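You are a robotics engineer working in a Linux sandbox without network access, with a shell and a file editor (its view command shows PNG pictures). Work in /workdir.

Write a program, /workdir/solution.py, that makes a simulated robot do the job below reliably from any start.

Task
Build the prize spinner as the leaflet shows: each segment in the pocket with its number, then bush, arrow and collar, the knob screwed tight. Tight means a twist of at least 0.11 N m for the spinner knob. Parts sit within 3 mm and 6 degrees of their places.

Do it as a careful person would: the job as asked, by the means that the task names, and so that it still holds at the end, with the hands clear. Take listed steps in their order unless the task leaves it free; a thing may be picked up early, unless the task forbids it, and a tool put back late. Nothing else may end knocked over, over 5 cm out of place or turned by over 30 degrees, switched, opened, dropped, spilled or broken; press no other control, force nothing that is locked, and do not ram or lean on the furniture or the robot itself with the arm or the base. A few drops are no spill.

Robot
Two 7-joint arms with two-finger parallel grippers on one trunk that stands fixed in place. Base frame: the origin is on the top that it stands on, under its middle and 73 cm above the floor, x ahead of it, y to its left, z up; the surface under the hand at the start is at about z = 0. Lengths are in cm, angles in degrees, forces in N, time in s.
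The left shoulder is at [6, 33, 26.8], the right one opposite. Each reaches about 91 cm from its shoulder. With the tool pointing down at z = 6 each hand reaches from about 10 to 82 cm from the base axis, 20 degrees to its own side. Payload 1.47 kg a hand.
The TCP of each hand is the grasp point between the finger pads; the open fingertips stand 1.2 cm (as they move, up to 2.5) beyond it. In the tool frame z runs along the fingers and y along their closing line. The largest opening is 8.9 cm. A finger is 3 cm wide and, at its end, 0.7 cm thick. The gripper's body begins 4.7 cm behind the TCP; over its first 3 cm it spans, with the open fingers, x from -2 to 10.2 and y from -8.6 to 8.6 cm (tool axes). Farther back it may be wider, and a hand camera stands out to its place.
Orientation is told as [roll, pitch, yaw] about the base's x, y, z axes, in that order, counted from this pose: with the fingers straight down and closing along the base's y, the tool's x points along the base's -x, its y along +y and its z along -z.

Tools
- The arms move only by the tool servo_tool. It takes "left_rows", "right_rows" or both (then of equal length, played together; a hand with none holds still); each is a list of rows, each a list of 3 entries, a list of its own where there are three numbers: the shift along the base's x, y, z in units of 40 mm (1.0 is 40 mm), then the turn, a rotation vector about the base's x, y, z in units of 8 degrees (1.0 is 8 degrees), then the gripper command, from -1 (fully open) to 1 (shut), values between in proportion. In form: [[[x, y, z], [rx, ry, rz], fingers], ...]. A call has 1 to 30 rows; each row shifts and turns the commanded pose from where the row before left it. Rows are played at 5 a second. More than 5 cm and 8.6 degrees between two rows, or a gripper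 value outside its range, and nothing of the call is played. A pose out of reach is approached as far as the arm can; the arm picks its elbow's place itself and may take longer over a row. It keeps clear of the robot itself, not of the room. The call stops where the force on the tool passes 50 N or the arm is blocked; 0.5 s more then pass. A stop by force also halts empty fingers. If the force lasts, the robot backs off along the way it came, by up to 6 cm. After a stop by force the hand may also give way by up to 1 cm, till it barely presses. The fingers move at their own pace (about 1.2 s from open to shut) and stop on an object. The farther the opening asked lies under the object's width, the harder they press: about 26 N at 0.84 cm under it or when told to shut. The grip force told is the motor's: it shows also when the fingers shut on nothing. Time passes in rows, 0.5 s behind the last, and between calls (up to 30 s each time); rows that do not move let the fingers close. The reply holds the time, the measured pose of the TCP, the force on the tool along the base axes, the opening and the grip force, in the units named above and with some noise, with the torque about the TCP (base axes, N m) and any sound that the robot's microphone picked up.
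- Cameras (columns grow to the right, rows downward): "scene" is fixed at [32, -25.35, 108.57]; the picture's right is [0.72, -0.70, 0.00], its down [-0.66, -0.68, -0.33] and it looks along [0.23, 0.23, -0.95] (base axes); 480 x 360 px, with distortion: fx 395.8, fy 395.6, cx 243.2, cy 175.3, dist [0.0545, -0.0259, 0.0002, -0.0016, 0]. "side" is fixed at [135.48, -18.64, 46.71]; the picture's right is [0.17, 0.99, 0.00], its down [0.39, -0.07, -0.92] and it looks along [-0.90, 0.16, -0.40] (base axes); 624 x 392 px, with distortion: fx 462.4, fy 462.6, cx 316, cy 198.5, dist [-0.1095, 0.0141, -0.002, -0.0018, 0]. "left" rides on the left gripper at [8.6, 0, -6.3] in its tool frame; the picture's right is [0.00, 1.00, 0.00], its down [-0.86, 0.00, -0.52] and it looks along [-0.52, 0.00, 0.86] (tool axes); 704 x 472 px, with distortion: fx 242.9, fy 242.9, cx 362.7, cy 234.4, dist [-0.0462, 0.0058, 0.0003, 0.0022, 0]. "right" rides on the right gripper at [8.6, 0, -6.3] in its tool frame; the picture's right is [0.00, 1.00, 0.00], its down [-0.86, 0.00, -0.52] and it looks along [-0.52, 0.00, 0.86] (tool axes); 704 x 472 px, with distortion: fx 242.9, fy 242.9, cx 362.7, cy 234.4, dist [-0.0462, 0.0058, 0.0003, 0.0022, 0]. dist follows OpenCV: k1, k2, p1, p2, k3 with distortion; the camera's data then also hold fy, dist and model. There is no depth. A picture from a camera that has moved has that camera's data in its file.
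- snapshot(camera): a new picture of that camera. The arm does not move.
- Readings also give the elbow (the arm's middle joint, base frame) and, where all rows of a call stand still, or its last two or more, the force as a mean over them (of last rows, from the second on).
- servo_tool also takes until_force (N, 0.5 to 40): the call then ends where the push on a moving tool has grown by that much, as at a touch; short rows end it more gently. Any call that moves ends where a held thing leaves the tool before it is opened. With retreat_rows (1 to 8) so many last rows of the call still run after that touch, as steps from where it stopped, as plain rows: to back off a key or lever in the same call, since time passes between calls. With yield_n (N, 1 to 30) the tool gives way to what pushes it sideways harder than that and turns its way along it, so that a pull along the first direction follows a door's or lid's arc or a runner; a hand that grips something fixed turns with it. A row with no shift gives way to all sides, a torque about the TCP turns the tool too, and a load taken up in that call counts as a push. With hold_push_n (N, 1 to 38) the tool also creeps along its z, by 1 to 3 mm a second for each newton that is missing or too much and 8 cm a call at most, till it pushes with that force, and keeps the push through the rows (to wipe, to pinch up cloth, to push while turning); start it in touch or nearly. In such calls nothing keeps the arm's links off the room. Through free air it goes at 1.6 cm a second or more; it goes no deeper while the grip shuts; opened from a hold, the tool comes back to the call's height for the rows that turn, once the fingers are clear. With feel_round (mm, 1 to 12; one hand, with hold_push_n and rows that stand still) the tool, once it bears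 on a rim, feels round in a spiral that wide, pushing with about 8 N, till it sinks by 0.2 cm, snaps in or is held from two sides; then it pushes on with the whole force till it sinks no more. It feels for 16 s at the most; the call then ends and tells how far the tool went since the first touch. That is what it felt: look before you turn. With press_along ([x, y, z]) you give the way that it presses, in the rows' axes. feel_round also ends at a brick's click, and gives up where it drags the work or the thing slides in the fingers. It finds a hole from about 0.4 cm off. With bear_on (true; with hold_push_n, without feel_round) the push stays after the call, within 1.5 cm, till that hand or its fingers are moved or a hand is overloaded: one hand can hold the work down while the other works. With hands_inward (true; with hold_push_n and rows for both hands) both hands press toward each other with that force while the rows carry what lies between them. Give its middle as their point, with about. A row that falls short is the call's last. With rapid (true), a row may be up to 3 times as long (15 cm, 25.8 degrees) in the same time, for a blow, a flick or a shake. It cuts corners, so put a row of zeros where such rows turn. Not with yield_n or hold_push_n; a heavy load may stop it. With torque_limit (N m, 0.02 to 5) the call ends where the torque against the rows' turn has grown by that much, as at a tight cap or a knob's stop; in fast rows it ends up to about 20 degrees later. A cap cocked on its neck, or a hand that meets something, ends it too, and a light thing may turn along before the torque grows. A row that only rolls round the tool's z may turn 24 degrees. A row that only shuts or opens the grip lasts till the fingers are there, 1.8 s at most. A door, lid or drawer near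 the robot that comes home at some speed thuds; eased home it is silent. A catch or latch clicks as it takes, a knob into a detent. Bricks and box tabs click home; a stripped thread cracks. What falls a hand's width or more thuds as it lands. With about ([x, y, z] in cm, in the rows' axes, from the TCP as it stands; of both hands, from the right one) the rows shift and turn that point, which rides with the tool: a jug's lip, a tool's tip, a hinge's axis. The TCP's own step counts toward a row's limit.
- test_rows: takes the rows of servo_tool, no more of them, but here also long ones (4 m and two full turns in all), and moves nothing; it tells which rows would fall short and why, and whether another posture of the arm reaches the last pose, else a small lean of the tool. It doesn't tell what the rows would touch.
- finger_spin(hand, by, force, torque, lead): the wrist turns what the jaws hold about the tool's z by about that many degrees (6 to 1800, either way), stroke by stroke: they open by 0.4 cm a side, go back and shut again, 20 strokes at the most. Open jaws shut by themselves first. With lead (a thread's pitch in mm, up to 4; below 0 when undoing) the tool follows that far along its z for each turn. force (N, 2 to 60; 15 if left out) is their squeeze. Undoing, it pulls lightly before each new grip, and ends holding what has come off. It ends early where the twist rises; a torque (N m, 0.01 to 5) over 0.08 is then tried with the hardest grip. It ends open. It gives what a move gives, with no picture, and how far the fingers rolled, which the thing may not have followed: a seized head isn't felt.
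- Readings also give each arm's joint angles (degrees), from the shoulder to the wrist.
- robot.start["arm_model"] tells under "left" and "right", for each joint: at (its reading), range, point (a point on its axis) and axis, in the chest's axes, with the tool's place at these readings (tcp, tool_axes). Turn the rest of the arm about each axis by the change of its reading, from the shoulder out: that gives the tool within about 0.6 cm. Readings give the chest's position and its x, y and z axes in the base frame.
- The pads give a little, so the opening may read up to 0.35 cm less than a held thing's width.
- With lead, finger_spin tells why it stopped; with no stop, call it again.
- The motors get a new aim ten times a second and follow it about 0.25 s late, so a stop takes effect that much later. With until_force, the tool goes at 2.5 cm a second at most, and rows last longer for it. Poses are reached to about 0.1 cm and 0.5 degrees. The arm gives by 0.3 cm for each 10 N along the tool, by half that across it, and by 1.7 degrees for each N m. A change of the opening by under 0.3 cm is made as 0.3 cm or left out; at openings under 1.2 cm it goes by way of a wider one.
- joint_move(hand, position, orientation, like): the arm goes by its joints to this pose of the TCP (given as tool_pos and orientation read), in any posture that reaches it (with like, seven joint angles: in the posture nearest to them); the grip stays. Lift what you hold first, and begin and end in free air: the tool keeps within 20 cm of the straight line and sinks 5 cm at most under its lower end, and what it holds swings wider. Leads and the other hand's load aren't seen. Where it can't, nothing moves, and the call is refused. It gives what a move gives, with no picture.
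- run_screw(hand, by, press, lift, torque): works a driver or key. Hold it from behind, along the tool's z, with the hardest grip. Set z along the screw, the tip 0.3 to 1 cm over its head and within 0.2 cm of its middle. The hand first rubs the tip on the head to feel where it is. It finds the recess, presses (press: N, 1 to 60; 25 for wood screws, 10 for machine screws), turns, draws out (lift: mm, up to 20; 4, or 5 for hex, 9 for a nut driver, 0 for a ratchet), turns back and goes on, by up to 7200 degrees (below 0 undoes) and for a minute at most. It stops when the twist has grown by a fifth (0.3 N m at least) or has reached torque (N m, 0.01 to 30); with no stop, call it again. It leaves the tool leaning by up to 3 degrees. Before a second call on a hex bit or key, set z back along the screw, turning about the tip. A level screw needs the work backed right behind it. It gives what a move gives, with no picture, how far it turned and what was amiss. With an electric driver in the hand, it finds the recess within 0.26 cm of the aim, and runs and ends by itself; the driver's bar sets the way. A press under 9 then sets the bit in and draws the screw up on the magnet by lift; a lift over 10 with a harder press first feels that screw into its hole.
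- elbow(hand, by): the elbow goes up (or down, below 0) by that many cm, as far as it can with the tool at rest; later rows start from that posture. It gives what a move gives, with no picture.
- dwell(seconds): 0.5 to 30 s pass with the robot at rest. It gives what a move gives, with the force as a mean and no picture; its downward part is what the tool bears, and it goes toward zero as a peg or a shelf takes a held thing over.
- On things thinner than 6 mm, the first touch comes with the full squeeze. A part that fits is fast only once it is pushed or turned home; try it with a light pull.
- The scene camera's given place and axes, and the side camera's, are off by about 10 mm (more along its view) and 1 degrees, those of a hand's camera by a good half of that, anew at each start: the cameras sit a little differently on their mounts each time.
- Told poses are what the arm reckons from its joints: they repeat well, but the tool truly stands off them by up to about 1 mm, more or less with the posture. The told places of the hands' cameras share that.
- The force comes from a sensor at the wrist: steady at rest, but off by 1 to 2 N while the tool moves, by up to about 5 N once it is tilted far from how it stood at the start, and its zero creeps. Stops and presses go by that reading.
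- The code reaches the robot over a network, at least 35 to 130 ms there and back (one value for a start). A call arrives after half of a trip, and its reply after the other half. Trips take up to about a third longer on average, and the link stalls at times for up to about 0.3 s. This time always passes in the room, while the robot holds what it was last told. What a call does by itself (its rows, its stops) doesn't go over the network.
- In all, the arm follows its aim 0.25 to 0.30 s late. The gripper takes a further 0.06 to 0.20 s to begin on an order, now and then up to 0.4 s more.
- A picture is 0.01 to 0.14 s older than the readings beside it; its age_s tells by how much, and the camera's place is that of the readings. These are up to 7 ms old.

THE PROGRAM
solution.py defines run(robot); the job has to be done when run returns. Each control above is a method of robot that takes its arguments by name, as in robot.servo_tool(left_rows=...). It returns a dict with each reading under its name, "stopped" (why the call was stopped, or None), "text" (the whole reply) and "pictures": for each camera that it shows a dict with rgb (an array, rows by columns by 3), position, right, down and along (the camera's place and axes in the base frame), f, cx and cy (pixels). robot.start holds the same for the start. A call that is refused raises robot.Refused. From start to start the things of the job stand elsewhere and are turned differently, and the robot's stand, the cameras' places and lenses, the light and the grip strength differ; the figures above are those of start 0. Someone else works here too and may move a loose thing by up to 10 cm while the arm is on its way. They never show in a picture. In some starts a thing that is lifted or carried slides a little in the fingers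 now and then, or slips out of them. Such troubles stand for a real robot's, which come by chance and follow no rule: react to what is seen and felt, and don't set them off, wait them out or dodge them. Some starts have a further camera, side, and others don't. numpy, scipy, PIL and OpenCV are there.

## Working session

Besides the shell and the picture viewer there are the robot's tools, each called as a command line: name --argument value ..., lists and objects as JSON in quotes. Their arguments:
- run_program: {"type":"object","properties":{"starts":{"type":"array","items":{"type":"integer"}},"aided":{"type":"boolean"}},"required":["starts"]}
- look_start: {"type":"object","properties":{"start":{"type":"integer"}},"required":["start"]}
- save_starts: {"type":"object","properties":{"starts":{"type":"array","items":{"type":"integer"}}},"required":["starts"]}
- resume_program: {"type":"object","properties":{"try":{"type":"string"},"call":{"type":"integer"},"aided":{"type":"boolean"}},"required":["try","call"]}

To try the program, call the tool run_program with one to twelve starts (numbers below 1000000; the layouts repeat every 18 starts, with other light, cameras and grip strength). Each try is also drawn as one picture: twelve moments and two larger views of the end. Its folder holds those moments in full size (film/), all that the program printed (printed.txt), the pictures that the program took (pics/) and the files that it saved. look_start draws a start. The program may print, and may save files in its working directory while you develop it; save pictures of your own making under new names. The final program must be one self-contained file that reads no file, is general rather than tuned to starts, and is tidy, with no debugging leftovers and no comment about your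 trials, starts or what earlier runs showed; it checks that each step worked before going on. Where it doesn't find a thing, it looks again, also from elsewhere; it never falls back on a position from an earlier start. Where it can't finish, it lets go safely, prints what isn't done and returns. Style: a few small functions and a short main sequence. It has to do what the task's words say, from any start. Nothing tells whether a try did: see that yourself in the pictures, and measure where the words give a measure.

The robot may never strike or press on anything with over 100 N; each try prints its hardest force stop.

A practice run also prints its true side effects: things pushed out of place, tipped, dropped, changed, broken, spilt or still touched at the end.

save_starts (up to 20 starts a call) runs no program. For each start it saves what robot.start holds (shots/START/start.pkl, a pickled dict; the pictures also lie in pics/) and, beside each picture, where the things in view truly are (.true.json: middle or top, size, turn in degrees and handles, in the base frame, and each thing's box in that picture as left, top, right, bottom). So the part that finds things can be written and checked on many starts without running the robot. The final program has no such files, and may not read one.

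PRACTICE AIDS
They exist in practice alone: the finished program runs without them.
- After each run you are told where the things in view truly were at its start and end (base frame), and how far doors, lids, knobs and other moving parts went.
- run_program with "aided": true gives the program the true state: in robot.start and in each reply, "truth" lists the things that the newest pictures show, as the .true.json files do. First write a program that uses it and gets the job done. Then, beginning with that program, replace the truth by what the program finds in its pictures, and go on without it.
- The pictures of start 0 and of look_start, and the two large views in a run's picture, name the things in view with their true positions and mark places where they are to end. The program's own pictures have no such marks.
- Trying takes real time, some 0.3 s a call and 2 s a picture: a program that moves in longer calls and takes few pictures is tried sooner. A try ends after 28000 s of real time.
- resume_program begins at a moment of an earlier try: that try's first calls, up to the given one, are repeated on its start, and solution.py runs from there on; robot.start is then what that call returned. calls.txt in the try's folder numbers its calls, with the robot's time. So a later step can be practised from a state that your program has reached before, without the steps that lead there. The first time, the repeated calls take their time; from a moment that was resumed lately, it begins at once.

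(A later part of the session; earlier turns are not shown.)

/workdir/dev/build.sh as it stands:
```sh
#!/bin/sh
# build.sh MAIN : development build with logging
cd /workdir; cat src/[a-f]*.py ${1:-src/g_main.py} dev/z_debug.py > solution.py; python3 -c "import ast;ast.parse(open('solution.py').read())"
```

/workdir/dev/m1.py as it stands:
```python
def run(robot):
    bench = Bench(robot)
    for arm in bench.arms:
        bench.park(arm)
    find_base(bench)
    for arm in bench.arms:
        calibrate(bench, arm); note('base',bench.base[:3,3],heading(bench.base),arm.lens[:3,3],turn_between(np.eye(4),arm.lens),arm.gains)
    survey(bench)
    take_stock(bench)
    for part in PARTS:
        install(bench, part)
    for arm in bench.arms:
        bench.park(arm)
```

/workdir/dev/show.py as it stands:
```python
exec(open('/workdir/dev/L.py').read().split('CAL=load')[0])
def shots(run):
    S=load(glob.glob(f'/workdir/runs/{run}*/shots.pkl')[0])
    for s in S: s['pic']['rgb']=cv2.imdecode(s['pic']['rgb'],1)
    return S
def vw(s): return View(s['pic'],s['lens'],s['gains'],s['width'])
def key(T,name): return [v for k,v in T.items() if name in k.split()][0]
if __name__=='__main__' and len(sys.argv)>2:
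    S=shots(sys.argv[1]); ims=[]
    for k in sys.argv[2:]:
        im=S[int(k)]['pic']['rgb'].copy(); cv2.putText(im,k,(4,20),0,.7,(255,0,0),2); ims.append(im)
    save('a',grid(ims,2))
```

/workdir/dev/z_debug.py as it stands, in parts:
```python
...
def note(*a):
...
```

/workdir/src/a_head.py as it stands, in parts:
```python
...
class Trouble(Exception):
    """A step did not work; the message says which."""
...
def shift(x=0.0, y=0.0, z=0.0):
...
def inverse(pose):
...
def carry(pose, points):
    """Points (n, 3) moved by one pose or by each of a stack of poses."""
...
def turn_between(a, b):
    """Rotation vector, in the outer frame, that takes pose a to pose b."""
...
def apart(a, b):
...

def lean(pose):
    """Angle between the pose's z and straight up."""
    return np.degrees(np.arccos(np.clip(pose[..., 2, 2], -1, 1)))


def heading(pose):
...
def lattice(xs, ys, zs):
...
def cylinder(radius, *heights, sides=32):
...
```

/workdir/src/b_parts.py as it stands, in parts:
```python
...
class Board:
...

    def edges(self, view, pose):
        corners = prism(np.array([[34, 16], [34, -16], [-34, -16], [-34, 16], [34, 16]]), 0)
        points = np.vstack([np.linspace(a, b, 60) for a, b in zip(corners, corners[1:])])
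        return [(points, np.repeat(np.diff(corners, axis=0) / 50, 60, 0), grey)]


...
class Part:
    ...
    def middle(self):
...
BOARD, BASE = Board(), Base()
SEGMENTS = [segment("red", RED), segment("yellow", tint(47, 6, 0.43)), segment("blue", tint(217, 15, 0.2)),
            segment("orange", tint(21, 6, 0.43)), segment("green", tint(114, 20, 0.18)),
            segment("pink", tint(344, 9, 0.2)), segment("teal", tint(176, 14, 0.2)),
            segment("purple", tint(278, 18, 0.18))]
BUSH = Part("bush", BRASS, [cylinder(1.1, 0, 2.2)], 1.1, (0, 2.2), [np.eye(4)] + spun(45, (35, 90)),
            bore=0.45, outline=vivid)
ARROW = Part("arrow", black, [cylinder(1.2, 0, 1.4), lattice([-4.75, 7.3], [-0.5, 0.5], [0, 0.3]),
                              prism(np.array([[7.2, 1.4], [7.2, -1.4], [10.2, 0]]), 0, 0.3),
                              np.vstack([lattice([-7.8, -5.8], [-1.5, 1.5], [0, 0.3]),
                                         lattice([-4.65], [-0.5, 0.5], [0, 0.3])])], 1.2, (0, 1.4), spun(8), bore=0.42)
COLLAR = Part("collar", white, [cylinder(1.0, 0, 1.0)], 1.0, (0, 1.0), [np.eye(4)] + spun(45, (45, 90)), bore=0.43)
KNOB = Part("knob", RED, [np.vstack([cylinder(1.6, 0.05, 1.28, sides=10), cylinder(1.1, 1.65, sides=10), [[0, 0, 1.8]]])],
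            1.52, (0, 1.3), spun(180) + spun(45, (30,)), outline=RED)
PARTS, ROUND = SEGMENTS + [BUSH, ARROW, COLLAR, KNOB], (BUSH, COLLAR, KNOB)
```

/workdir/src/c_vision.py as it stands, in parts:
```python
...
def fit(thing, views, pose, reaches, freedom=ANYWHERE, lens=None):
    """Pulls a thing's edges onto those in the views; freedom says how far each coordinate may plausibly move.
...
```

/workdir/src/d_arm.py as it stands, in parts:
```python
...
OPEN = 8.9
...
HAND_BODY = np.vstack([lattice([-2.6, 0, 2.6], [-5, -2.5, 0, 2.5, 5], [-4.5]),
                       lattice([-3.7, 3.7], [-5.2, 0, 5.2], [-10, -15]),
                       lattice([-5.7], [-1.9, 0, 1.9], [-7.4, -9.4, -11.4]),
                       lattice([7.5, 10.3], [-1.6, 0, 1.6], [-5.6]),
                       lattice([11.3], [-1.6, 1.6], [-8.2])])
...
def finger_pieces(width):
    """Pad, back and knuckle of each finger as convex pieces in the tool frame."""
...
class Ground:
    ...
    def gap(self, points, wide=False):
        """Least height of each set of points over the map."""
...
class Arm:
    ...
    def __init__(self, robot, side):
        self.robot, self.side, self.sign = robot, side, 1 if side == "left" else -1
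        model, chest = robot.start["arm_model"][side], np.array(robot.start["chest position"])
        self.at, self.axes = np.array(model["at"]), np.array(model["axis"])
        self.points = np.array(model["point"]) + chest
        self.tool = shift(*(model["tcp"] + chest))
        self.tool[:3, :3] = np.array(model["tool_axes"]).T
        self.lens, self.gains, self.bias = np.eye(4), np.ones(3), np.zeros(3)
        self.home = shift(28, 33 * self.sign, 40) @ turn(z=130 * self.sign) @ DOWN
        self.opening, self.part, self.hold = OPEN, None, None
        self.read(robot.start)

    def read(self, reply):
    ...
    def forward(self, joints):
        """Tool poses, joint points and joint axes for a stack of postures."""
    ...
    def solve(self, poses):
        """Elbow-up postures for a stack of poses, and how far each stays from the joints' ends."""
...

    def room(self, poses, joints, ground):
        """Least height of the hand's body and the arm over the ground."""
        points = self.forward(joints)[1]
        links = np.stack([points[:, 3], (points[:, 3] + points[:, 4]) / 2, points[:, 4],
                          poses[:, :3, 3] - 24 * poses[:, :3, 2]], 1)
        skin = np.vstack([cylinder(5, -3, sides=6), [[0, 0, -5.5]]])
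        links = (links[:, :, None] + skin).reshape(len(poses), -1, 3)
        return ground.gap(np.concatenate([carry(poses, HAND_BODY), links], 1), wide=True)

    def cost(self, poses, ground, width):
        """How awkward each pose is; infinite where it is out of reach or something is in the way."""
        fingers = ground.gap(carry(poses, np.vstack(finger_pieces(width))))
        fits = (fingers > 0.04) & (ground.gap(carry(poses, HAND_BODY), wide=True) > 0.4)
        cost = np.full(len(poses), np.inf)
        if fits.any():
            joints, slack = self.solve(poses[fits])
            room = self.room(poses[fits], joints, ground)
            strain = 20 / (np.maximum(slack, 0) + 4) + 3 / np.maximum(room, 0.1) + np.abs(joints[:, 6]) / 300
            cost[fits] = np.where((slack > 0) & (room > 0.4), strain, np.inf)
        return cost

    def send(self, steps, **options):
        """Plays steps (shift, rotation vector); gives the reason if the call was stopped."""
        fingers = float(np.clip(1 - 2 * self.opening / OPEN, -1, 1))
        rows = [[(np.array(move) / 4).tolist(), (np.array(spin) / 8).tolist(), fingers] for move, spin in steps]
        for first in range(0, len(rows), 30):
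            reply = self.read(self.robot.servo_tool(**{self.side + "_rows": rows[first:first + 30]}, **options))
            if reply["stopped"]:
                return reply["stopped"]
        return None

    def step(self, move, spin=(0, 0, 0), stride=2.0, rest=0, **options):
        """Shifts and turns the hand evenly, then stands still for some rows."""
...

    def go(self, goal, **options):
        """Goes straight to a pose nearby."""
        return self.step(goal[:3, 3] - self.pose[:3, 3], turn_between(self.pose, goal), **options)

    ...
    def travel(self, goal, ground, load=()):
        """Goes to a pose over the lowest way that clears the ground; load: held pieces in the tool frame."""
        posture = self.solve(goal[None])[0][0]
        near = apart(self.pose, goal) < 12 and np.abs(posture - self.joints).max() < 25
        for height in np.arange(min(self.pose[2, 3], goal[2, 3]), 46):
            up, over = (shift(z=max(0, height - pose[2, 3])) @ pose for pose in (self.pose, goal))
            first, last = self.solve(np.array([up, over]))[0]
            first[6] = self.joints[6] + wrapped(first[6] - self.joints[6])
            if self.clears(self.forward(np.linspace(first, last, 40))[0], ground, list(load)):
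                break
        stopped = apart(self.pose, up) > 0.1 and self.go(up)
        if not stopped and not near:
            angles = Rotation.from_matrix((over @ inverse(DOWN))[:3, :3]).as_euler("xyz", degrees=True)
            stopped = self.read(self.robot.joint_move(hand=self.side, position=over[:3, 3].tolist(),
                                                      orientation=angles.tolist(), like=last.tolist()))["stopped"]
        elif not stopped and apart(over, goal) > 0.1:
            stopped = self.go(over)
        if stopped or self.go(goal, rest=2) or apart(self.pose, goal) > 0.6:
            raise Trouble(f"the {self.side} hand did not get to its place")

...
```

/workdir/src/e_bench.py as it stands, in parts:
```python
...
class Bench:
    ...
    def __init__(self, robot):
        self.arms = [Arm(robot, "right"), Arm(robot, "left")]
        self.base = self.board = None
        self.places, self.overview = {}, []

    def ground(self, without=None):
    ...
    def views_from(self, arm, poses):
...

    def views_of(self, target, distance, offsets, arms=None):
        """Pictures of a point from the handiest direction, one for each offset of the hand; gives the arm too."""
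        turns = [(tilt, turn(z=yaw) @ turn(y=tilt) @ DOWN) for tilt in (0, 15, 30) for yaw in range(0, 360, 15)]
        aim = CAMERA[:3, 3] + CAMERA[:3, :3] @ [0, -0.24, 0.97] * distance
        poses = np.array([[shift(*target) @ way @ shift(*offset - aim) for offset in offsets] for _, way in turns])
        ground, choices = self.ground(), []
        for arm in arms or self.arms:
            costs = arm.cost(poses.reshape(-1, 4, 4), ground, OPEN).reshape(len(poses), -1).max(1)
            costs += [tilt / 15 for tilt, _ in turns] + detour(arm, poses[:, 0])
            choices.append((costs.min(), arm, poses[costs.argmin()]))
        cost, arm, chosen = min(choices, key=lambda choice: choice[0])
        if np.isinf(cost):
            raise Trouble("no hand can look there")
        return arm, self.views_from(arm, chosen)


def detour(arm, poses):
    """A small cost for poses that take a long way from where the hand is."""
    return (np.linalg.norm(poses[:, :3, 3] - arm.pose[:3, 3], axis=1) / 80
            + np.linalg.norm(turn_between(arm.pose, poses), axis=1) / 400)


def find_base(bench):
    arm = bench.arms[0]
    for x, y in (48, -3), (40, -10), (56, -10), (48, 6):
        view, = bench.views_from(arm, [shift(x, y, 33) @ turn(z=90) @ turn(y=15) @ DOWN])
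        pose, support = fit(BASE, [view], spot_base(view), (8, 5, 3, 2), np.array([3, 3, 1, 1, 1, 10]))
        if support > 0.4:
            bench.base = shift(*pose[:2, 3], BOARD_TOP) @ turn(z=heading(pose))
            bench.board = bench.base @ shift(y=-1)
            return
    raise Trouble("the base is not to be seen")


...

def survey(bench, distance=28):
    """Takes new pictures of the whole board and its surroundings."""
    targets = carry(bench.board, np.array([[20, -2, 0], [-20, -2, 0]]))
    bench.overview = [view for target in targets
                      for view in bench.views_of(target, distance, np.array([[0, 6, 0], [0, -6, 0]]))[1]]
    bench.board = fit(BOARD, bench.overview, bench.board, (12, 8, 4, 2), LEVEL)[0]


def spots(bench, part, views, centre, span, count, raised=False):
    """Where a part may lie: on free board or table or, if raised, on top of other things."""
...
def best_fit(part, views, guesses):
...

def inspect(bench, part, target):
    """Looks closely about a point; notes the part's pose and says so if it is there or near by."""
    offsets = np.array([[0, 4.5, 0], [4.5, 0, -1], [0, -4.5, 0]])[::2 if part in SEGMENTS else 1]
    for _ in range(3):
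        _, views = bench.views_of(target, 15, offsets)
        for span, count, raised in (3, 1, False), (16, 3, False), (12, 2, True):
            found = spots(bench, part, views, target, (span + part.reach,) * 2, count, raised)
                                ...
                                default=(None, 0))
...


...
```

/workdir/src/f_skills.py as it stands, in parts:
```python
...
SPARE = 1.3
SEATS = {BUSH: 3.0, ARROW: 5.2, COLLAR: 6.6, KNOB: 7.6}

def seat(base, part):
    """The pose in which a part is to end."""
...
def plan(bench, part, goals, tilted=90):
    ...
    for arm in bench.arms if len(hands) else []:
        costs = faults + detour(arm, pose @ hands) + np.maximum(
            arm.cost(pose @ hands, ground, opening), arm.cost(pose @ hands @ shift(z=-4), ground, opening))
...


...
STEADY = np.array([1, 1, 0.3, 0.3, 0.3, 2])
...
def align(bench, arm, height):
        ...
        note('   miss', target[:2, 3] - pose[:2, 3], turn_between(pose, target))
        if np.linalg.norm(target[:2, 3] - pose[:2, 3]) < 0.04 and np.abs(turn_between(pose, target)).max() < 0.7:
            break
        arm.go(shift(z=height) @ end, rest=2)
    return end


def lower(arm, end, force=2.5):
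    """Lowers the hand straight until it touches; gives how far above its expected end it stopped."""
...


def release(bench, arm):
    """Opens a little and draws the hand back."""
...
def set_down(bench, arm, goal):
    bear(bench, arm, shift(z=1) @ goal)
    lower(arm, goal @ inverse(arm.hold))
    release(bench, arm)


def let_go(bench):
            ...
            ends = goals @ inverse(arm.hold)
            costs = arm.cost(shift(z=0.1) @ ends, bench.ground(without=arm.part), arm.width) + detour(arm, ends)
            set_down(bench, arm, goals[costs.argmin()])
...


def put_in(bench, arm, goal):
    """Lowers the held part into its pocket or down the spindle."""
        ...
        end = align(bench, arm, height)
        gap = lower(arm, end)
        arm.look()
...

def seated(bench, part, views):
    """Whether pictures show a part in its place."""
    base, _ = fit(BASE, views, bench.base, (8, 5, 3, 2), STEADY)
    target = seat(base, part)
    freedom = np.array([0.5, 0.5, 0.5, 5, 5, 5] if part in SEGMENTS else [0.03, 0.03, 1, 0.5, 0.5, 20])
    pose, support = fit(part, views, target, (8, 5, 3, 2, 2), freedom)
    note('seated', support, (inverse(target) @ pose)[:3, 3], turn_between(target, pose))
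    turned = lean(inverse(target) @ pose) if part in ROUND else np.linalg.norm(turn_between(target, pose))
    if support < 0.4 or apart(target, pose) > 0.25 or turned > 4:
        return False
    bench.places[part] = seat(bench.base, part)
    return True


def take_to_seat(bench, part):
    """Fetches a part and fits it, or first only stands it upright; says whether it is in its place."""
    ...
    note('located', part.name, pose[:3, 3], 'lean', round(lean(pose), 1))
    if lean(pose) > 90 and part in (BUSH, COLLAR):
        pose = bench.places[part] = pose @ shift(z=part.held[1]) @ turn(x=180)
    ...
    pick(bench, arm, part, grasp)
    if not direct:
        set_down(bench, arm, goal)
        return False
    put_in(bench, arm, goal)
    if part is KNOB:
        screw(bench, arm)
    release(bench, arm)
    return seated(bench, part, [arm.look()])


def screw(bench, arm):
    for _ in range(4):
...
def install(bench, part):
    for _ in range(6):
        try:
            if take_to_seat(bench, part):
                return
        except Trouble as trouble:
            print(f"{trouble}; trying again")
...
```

View /workdir/runs/010_start3/film.png

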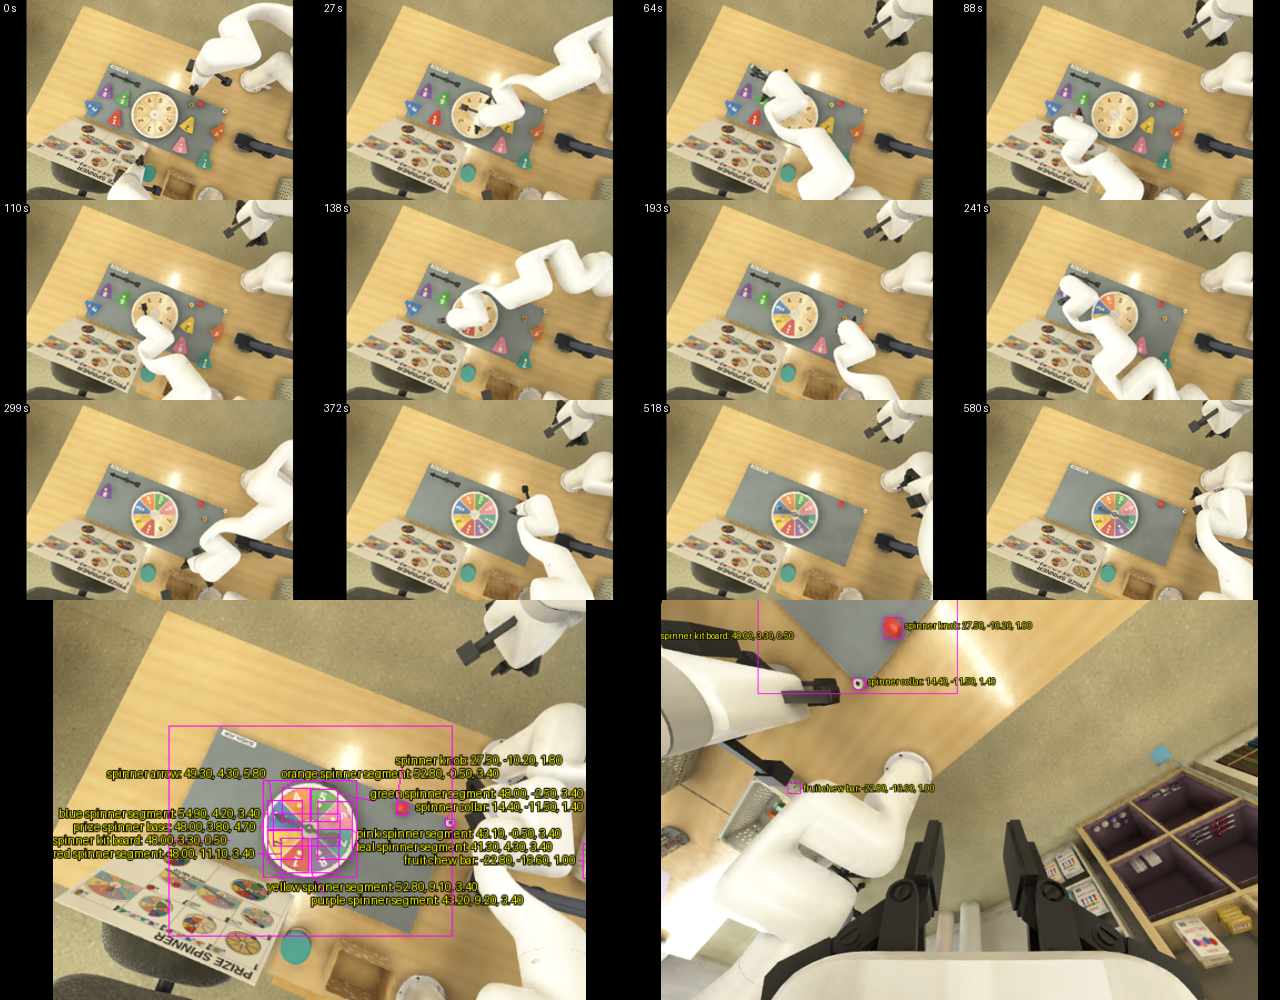

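```bash
cd /workdir; python3 - <<'E'
s=open('/workdir/src/d_arm.py').read()
a=s.index('    def room('); b=s.index('    def send(')
s=s[:a]+'''    def room(self, poses, joints, ground):
        """How far the hand's body and the arm stay over the ground and off the robot's middle post."""
        points = self.forward(joints)[1]
        links = np.concatenate([np.linspace(points[:, 3], points[:, 4], 5, axis=1),
                                carry(poses, lattice([0], [0], [-17, -24]))], 1)
        skin = (links[:, :, None] + np.vstack([cylinder(5, -3, sides=6), [[0, 0, -5.5]]])).reshape(len(poses), -1, 3)
        body = carry(poses, HAND_BODY)
        return np.minimum.reduce([ground.gap(np.concatenate([body, skin], 1), wide=True),
                                  np.linalg.norm(links[..., :2], axis=2).min(1) / 2 - 6.5,
                                  np.linalg.norm(body[..., :2], axis=2).min(1) / 2 - 3.5])

    def cost(self, poses, ground, width):
        """How awkward each pose is; infinite where it is out of reach or something is in the way."""
        fingers = ground.gap(carry(poses, np.vstack(finger_pieces(width))))
        fits = (fingers > 0.04) & (ground.gap(carry(poses, HAND_BODY), wide=True) > 0.4)
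        cost = np.full(len(poses), np.inf)
        if fits.any():
            joints, slack = self.solve(poses[fits])
            room = self.room(poses[fits], joints, ground)
            strain = 20 / (np.maximum(slack, 0) + 4) + 3 / np.maximum(room, 0.1) + np.abs(joints[:, 6]) / 300
            cost[fits] = np.where((slack > 0) & (room > 0.4), strain, np.inf)
        across = np.maximum(-self.sign * poses[:, 1, 3] - 0.25 * poses[:, 0, 3] + 6, 0)
        return cost + across / 5 + sum(5 * (distance(poses, missed) < 8) for missed in self.missed)

'''+s[b:]
s=s.replace("        self.opening, self.part, self.hold = OPEN, None, None\n","        self.opening, self.part, self.hold, self.missed = OPEN, None, None, []\n")
s=s.replace('''            raise Trouble(f"the {self.side} hand did not get to its place")''','''            note('MISSED', goal[:3, 3], heading(goal), self.pose[:3, 3], self.joints, self.reply['text'][:400])
            self.missed += [] if self.part else [goal]
            raise Trouble(f"the {self.side} hand did not get to its place")''')
open('/workdir/src/d_arm.py','w').write(s)

s=open('/workdir/src/a_head.py').read()
s=s.replace('''def lean(''','''def distance(poses, pose):
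    """How far poses are from one, five degrees counting as a centimetre."""
    return (np.linalg.norm(poses[..., :3, 3] - pose[:3, 3], axis=-1)
            + np.linalg.norm(turn_between(poses, pose), axis=-1) / 5)


def lean(''')
open('/workdir/src/a_head.py','w').write(s)

s=open('/workdir/src/e_bench.py').read()
a=s.index('def detour('); b=s.index('def find_base(')
s=s[:a]+s[b:]
s=s.replace("detour(arm, poses[:, 0])","distance(poses[:, 0], arm.pose) / 80")
a=s.index('def inspect(')
s=s[:a]+'''def recognise(bench, part, views, guess):
    """The part's pose in close views: at the guess, else near it, else farther off or on top of something."""
    pose, support = best_fit(part, views, [guess])
    for span, count, raised in (3, 1, False), (16, 3, False), (12, 2, True):
        if support > (0.8 if span == 3 else 0.55):
            break
        found = spots(bench, part, views, part.centre(guess), (span + part.reach,) * 2, count, raised)
        pose, support = max([(pose, support)] + [best_fit(part, views, spot) for spot in found],
                            key=lambda entry: entry[1])
    note('recognise', part.name, support, pose[:3, 3], lean(pose))
    return pose if support > 0.55 else None


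def inspect(bench, part, guess):
    """Looks closely at a guess and follows the part if it lies near by; notes its pose and gives the views."""
    offsets = np.array([[0, 4.5, 0], [4.5, 0, -1], [0, -4.5, 0]])[::2 if part in SEGMENTS else 1]
    for _ in range(3):
        views = bench.views_of(part.centre(guess), 15, offsets)
        pose = recognise(bench, part, views, guess)
        if pose is None:
            break
        bench.places[part] = pose
        bench.board = fit(BOARD, views, bench.board, (6, 3, 2), np.array([0.2, 0.2, 0.002, 0.01, 0.01, 0.1]))[0]
        if np.linalg.norm(part.centre(pose) - part.centre(guess)) < 4:
            return views
        guess = pose
    return None


def guesses(bench, part):
    """Where to look for a part: where it was last, then wherever new pictures of the table suggest."""
    if part in bench.places:
        yield bench.places[part]
        del bench.places[part]
    for height in 28, 22:
        survey(bench, height)
        for raised in False, True:
            yield from (spot[0] for spot in spots(bench, part, bench.overview, bench.board[:3, 3], (46, 28), 3, raised))


def locate(bench, part):
    for guess in guesses(bench, part):
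        views = inspect(bench, part, guess)
        if views:
            return views
    raise Trouble(f"the {part.name} is not to be seen")


'''
s=s.replace('''    def views_of(self, target, distance, offsets, arms=None):
        """Pictures of a point from the handiest direction, one for each offset of the hand; gives the arm too."""''','''    def views_of(self, target, away, offsets):
        """Pictures of a point from the handiest direction, one for each offset of the hand."""''')
s=s.replace("[0, -0.24, 0.97] * distance","[0, -0.24, 0.97] * away").replace("arms or self.arms","self.arms").replace("return arm, self.views_from(arm, chosen)","return self.views_from(arm, chosen)")
s=s.replace("def survey(bench, distance=28):","def survey(bench, away=28):").replace("bench.views_of(target, distance, np.array([[0, 6, 0], [0, -6, 0]]))[1]]","bench.views_of(target, away, np.array([[0, 6, 0], [0, -6, 0]]))]")
open('/workdir/src/e_bench.py','w').write(s)

s=open('/workdir/src/b_parts.py').read()
s=s.replace('''    def edges(self, view, pose):
        found =''','''    def centre(self, pose):
        return carry(pose, self.middle[None])[0]

    def edges(self, view, pose):
        found =''')
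open('/workdir/src/b_parts.py','w').write(s)

s=open('/workdir/src/f_skills.py').read()
s=s.replace("SEATS = {BUSH: 3.0, ARROW: 5.2, COLLAR: 6.6, KNOB: 7.6}","SEATS = {BUSH: 2.9, ARROW: 5.1, COLLAR: 6.5, KNOB: 7.5}")
s=s.replace("detour(arm, pose @ hands)","distance(pose @ hands, arm.pose) / 80").replace("detour(arm, ends)","distance(ends, arm.pose) / 80")
s=s.replace('''        if np.linalg.norm(target[:2, 3] - pose[:2, 3]) < 0.04 and np.abs(turn_between(pose, target)).max() < 0.7:
            break
        arm.go(shift(z=height) @ end, rest=2)
''','''        if np.linalg.norm(target[:2, 3] - pose[:2, 3]) < 0.06 and np.abs(turn_between(pose, target)).max() < 0.8:
            break
        arm.go(shift(z=height) @ end, share=0.7, rest=2)
''')
s=s.replace("def lower(arm, end, force=2.5):","def lower(arm, end, force):").replace("lower(arm, goal @ inverse(arm.hold))","lower(arm, goal @ inverse(arm.hold), 3)").replace("gap = lower(arm, end)","gap = lower(arm, end, 5 if part in SEGMENTS or part is KNOB else 8)")
a=s.index('def seated('); b=s.index("    if lean(pose) > 90 and")
s=s[:a]+'''def seated(bench, part, views):
    """Whether the part, as just located in these views, is in its place."""
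    pose = bench.places[part]
    if apart(pose, seat(bench.base, part)) > 1:
        return False
    target = seat(fit(BASE, views, bench.base, (8, 5, 3, 2), STEADY)[0], part)
    note('seated', (inverse(target) @ pose)[:3, 3], turn_between(target, pose))
    turned = 0 if part in ROUND else np.linalg.norm(turn_between(target, pose))
    return apart(shift(*part.centre(target)), shift(*part.centre(pose))) < 0.25 and turned < 4.5


def take_to_seat(bench, part):
    """Fetches a part and fits it, or first only stands it upright where a hand can take it well."""
    pose = bench.places[part]
'''+s[b:]
a=s.index("    if not direct:\n        set_down"); b=s.index("def screw(")
s=s[:a]+'''    if not direct:
        return set_down(bench, arm, goal)
    put_in(bench, arm, goal)
    if part is KNOB:
        screw(bench, arm)
    release(bench, arm)


'''+s[b:]
s=s.replace('''    for _ in range(6):
        try:
            if take_to_seat(bench, part):
                return
''','''    for _ in range(8):
        try:
            if seated(bench, part, locate(bench, part)):
                return
            take_to_seat(bench, part)
''')
open('/workdir/src/f_skills.py','w').write(s)

s=open('/workdir/src/d_arm.py').read()
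s=s.replace('''    def go(self, goal, **options):
        """Goes straight to a pose nearby."""
        return self.step(goal[:3, 3] - self.pose[:3, 3], turn_between(self.pose, goal), **options)''','''    def go(self, goal, share=1.0, **options):
        """Goes straight to a pose nearby, or a share of the way."""
        return self.step(share * (goal[:3, 3] - self.pose[:3, 3]), share * turn_between(self.pose, goal), **options)''')
open('/workdir/src/d_arm.py','w').write(s)
E
sed 's/for part in PARTS:/for part in PARTS[8:]:/' dev/m1.py > dev/m3.py; dev/build.sh dev/m3.py
```

```text
(no output)
```

run_program --starts '[3]' --aided true

```text
start 3: the program ran to its end; ended at 476 s after 225 calls; force stops 0; side effects: none; picture: runs/011_start3/film.png
truly, at the start (base frame, cm): red spinner segment middle [66.5, 13.6, 2.0], turned 6.0 degrees; yellow spinner segment middle [29.5, 2.0, 2.0], turned -8.0 degrees; blue spinner segment middle [80.8, 12.9, 2.0], turned 71.0 degrees; orange spinner segment middle [13.3, -0.8, 1.8], turned -23.0 degrees; green spinner segment middle [66.5, 2.1, 2.0], turned -5.0 degrees; pink spinner segment middle [29.5, 13.5, 2.0], turned 8.0 degrees; teal spinner segment middle [15.5, 15.9, 2.0], turned 16.0 degrees; purple spinner segment middle [77.0, 2.1, 2.0], turned 3.0 degrees; spinner bush middle [32.0, -7.7, 2.0], turned 0.0 degrees; spinner arrow middle [70.7, -7.2, 1.6], turned 0.0 degrees; spinner collar middle [14.4, -11.5, 1.4], turned 124.0 degrees; spinner knob middle [27.5, -10.2, 1.8], turned 21.0 degrees; favour jar lid middle [40.0, 31.5, 8.1], turned -180.0 degrees; favour jar middle [40.0, 31.5, 4.3], turned -180.0 degrees; leaflet middle [66.0, 31.1, 13.3], turned 0.0 degrees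; kraft party bag middle [24.0, 31.5, 5.9]
truly, at the end (base frame, cm): red spinner segment middle [66.5, 13.6, 2.0], turned 6.0 degrees; yellow spinner segment middle [29.5, 2.0, 2.0], turned -8.0 degrees; blue spinner segment middle [80.8, 12.9, 2.0], turned 71.0 degrees; orange spinner segment middle [13.2, -0.8, 1.8], turned -24.0 degrees; green spinner segment middle [66.5, 2.1, 2.0], turned -5.0 degrees; pink spinner segment middle [29.5, 13.5, 2.0], turned 8.0 degrees; teal spinner segment middle [15.5, 15.9, 2.0], turned 16.0 degrees; purple spinner segment middle [77.0, 2.1, 2.0], turned 3.0 degrees; spinner bush middle [48.0, 4.5, 4.0], turned -14.0 degrees; spinner arrow middle [49.2, 4.4, 5.8], turned -2.0 degrees; spinner collar middle [47.9, 4.5, 7.0], turned 123.0 degrees; spinner knob middle [47.9, 4.5, 8.5], turned 23.0 degrees; favour jar lid middle [40.0, 31.5, 8.1], turned -180.0 degrees; kraft party bag middle [24.0, 31.5, 5.9]; favour jar middle [40.0, 31.5, 4.3], turned -180.0 degrees
```

```bash
cd /workdir; grep -v "align\|pre " runs/011_start3/log.txt | cut -c1-700 | head -70
```

```text
[35s #22 p6] base [47.98  4.4   0.9 ] 0.11 [-0.24  0.48 -0.64] [ 0.18 -0.26  0.32] [1.   0.96 1.04]
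[60s #39 p11] base [47.89  4.24  0.9 ] -0.06 [-0.28  0.36  0.23] [-0.48 -0.65 -0.34] [1.   0.96 1.04]
[86s #60 p18] recognise bush 0.82 [32.   -7.66  0.83] 0.5
[86s #60 p18] plan right True tilt 0 [0.   0.   2.81] [47.89  4.24  2.9 ]
[95s #67 p20] picked 2.21 0.61 [-0.09 -0.    2.74] [-0.    0.    2.81] [-0.26 -0.47  0.14]
[99s #71 p21]    miss [0.15 0.14] [-0.12  0.42 -0.  ]
[101s #73 p22]    miss [0.06 0.11] [-0.19  0.56 -0.  ]
[102s #75 p23]    miss [0.02 0.02] [-0.02 -0.13  0.  ]
[110s #77 p23] lower -0.12 [-1.9 -1.8  4.2] False
[121s #88 p27] recognise bush 0.68 [48.02  4.43  2.83] 0.66
[121s #88 p27] seated [ 0.02  0.01 -0.09] [-0.67  0.12  5.24]
[132s #97 p30] recognise arrow 0.26 [44.22 23.69  2.44] 14.02
[157s #117 p37] recognise arrow 0.93 [69.52 -7.06  0.88] 0.24
[157s #117 p37] plan right True tilt 0 [ 0.  -0.   2.7] [47.89  4.24  5.1 ]
[166s #125 p39] picked 2.4 0.9 [-0.01 -0.01  2.76] [-0.  -0.   2.7] [ 0.37 -0.45  0.14]
[171s #129 p40]    miss [0.1  0.22] [0.36 0.19 0.11]
[172s #131 p41]    miss [-0.06  0.05] [0.04 0.   0.11]
[173s #133 p42]    miss [0.08 0.01] [ 0.02 -0.02  0.12]
[175s #135 p43]    miss [-0.02 -0.03] [ 0.18 -0.02 -0.43]
[180s #136 p43] lower -0.03 [-2.2 -1.9  5.8] False
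[191s #147 p47] recognise arrow 0.85 [48.06  4.39  5.07] 0.6
[191s #147 p47] seated [ 0.05 -0.02 -0.02] [-0.61 -0.03  0.47]
[200s #154 p50] recognise collar 0.89 [ 14.43 -11.45   0.83] 0.96
[200s #154 p50] plan right True tilt 20 [-0.27 -0.2   3.08] [47.89  4.24  6.5 ]
[212s #162 p52] picked 1.82 0.72 [1.25 0.01 2.88] [ 1.37 -0.    2.78] [-0.11  0.05  0.09]
[217s #166 p53]    miss [0.23 0.07] [ 0.62 -0.46 -0.  ]
[218s #168 p54]    miss [ 0.03 -0.02] [-0.2   0.12 -0.  ]
[222s #169 p54] lower 0.63 [-0.6 -1.3  0.6] True
[233s #180 p58] recognise collar 0.57 [47.99  4.34  6.51] 7.85
[233s #180 p58] seated [-0.02 -0.08 -0.  ] [-4.26  6.62 24.66]
[242s #187 p61] recognise knob 0.93 [ 27.5  -10.12   0.83] 2.68
[242s #187 p61] plan right True tilt 0 [0.   0.   2.74] [47.89  4.24  7.5 ]
[252s #195 p63] picked 3.04 0.82 [0.01 0.03 2.72] [-0.    0.    2.74] [ 0.23 -1.24  0.27]
[257s #199 p64]    miss [0.15 0.19] [ 1.62 -0.12 -0.  ]
[259s #201 p65]    miss [0.05 0.06] [1.48 0.4  0.  ]
[260s #203 p66]    miss [-0.02  0.  ] [0.73 0.26 0.  ]
[262s #204 p66] lower 0.66 [0.  0.3 0.7] True
[328s #206 p67] clock: 328.5
left_tool_pos: [28.15, 33.09, 40.0]
left_orientation: [0.1, -0.1, 130.1]
left_ft_force: [-0.2, -0.5, 0.6]
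left_mean force: [-0.16, -0.43, 0.52]
left_torque: [0.06, -0.04, -0.01]
left_width: 8.9
left_gripper_force: 0.1
left_joint angles: [1.0, -46.4, -0.7, 125.8, -0.4, 100.7, -49.4]
left_elbow: [-11.61, 33.38, 50.79]
right_tool_pos: [47.81, 4.31, 10.72]
right_orientation: [2.0, -1.5, 11.6]
right_ft_force: [0.3, -0.5, 0.0]
right_mean force: [0.5, -0.37, -0.12]
right_torque: [0.07, 0.04, 0.01]
right_width: 4.61
right_gripper_force: 0.1
right_joint angles: [101.6, 74.0, -90.3, 101.6, 76.5, 85.9, 168.6]
right_elbow: [5.49, -4.39, 34.9]
chest position: [-0.01, -0.02, 26.8]
chest axes: [[1.0, 0.0, 0.0], [0.0, 1.0, 0.0], [0.0, 0.0, 1.0]]
fingers rolled: 607.0
strokes: 9 {'name': 'spinner knob', 'centre': [48.0, 4.4, 8.9], 'size': [3.2, 3.0, 1.8], 'yaw': 132.0, 'tilt': 0, 'foot_top_z': [8.0, 9.9]}
[391s #208 p68] clock: 390.8
left_tool_pos: [28.15, 33.09, 40.0]
left_orientation: [0.1, -0.1, 130.1]
left_ft_force: [-0.2, -0.4, 0.5]
left_mean force: [-0.24, -0.3, 0.46]
left_torque: [0.07, -0.05, -0.01]
left_width: 8.9
left_gripper_force: 0.1
left_joint angles: [1.1, -46.4, -0.7, 125.8, -0.5, 100.7, -49.4]
left_elbow: [-11.61, 33.38, 50.79]
```

```bash
cd /workdir; grep -v "align\|pre \|^left_\|^chest\|elbow" runs/011_start3/log.txt | cut -c1-400 | tail -n +46; tail -25 runs/011_start3/calls.txt | tr '\n' ';'; python3 dev/show.py 011 50 52 54 58 65 66
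```

```text
right_joint angles: [101.6, 74.0, -90.3, 101.6, 76.5, 85.9, 168.6]
fingers rolled: 607.0
strokes: 9 {'name': 'spinner knob', 'centre': [48.0, 4.4, 8.9], 'size': [3.2, 3.0, 1.8], 'yaw': 132.0, 'tilt': 0, 'foot_top_z': [8.0, 9.9]}
[391s #208 p68] clock: 390.8
right_tool_pos: [47.88, 4.42, 10.49]
right_orientation: [-2.5, 1.4, -169.0]
right_ft_force: [0.3, -0.3, 0.1]
right_mean force: [0.17, -0.21, 0.06]
right_torque: [0.04, 0.05, 0.01]
right_width: 4.77
right_gripper_force: 0.1
right_joint angles: [62.3, 25.7, -23.4, 106.9, 15.5, 47.8, 19.9]
fingers rolled: 720.0
strokes: 6 {'name': 'spinner knob', 'centre': [48.0, 4.4, 8.7], 'size': [3.2, 3.0, 1.8], 'yaw': 119.0, 'tilt': 0, 'foot_top_z': [7.8, 9.7]}
[446s #210 p69] clock: 445.5
right_tool_pos: [47.88, 4.43, 10.31]
right_orientation: [-2.5, 1.5, -169.1]
right_ft_force: [0.3, -0.4, 0.0]
right_mean force: [0.25, -0.19, -0.14]
right_torque: [0.06, 0.04, 0.02]
right_width: 4.54
right_gripper_force: 0.2
right_joint angles: [45.3, 24.0, -4.3, 107.5, 4.4, 46.1, 27.4]
fingers rolled: 720.0
strokes: 6 {'name': 'spinner knob', 'centre': [48.0, 4.5, 8.5], 'size': [3.2, 3.0, 1.8], 'yaw': 119.0, 'tilt': 0, 'foot_top_z': [7.6, 9.5]}
[461s #212 p70] STOP finger_spin the twist at the wrist rose to the torque asked for
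[461s #212 p70] clock: 461.4
right_tool_pos: [47.93, 4.49, 10.26]
right_orientation: [-2.5, -0.4, 154.7]
right_ft_force: [0.1, -0.4, 0.1]
right_mean force: [0.16, -0.38, 0.08]
right_torque: [0.06, 0.01, 0.01]
right_width: 4.61
right_gripper_force: 0.1
right_joint angles: [48.7, 24.5, -8.1, 106.9, 6.5, 46.9, 62.3]
fingers rolled: 86.0
strokes: 3
stopped: the twist at the wrist rose to the torque asked for {'name': 'spinner knob', 'centre': [47.9, 4.5, 8.5], 'size': [3.2, 3.0, 1.8], 'yaw': 23.0, 'tilt': 0, 'foot_top_z': [7.6, 9.4]}
[473s #223 p74] recognise knob 0.92 [47.95  4.53  7.41] 2.23
[473s #223 p74] seated [-0.   -0.06 -0.11] [-1.8  -1.35  7.28]
[476s #225 p74] end
201 258.6 s snapshot;202 259.9 s servo_tool;203 259.9 s snapshot;204 262.1 s servo_tool;205 262.1 s snapshot;206 328.5 s finger_spin;207 328.5 s snapshot;208 390.8 s finger_spin;209 390.9 s snapshot;210 445.5 s finger_spin;211 445.6 s snapshot;212 461.4 s finger_spin;213 461.5 s snapshot;214 462.8 s servo_tool;215 464.2 s servo_tool;216 465.8 s servo_tool;217 468.0 s joint_move;218 469.2 s servo_tool;219 469.2 s snapshot;220 471.1 s servo_tool;221 471.1 s snapshot;222 473.0 s servo_tool;223 473.0 s snapshot;224 475.2 s joint_move;225 476.4 s servo_tool;
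```

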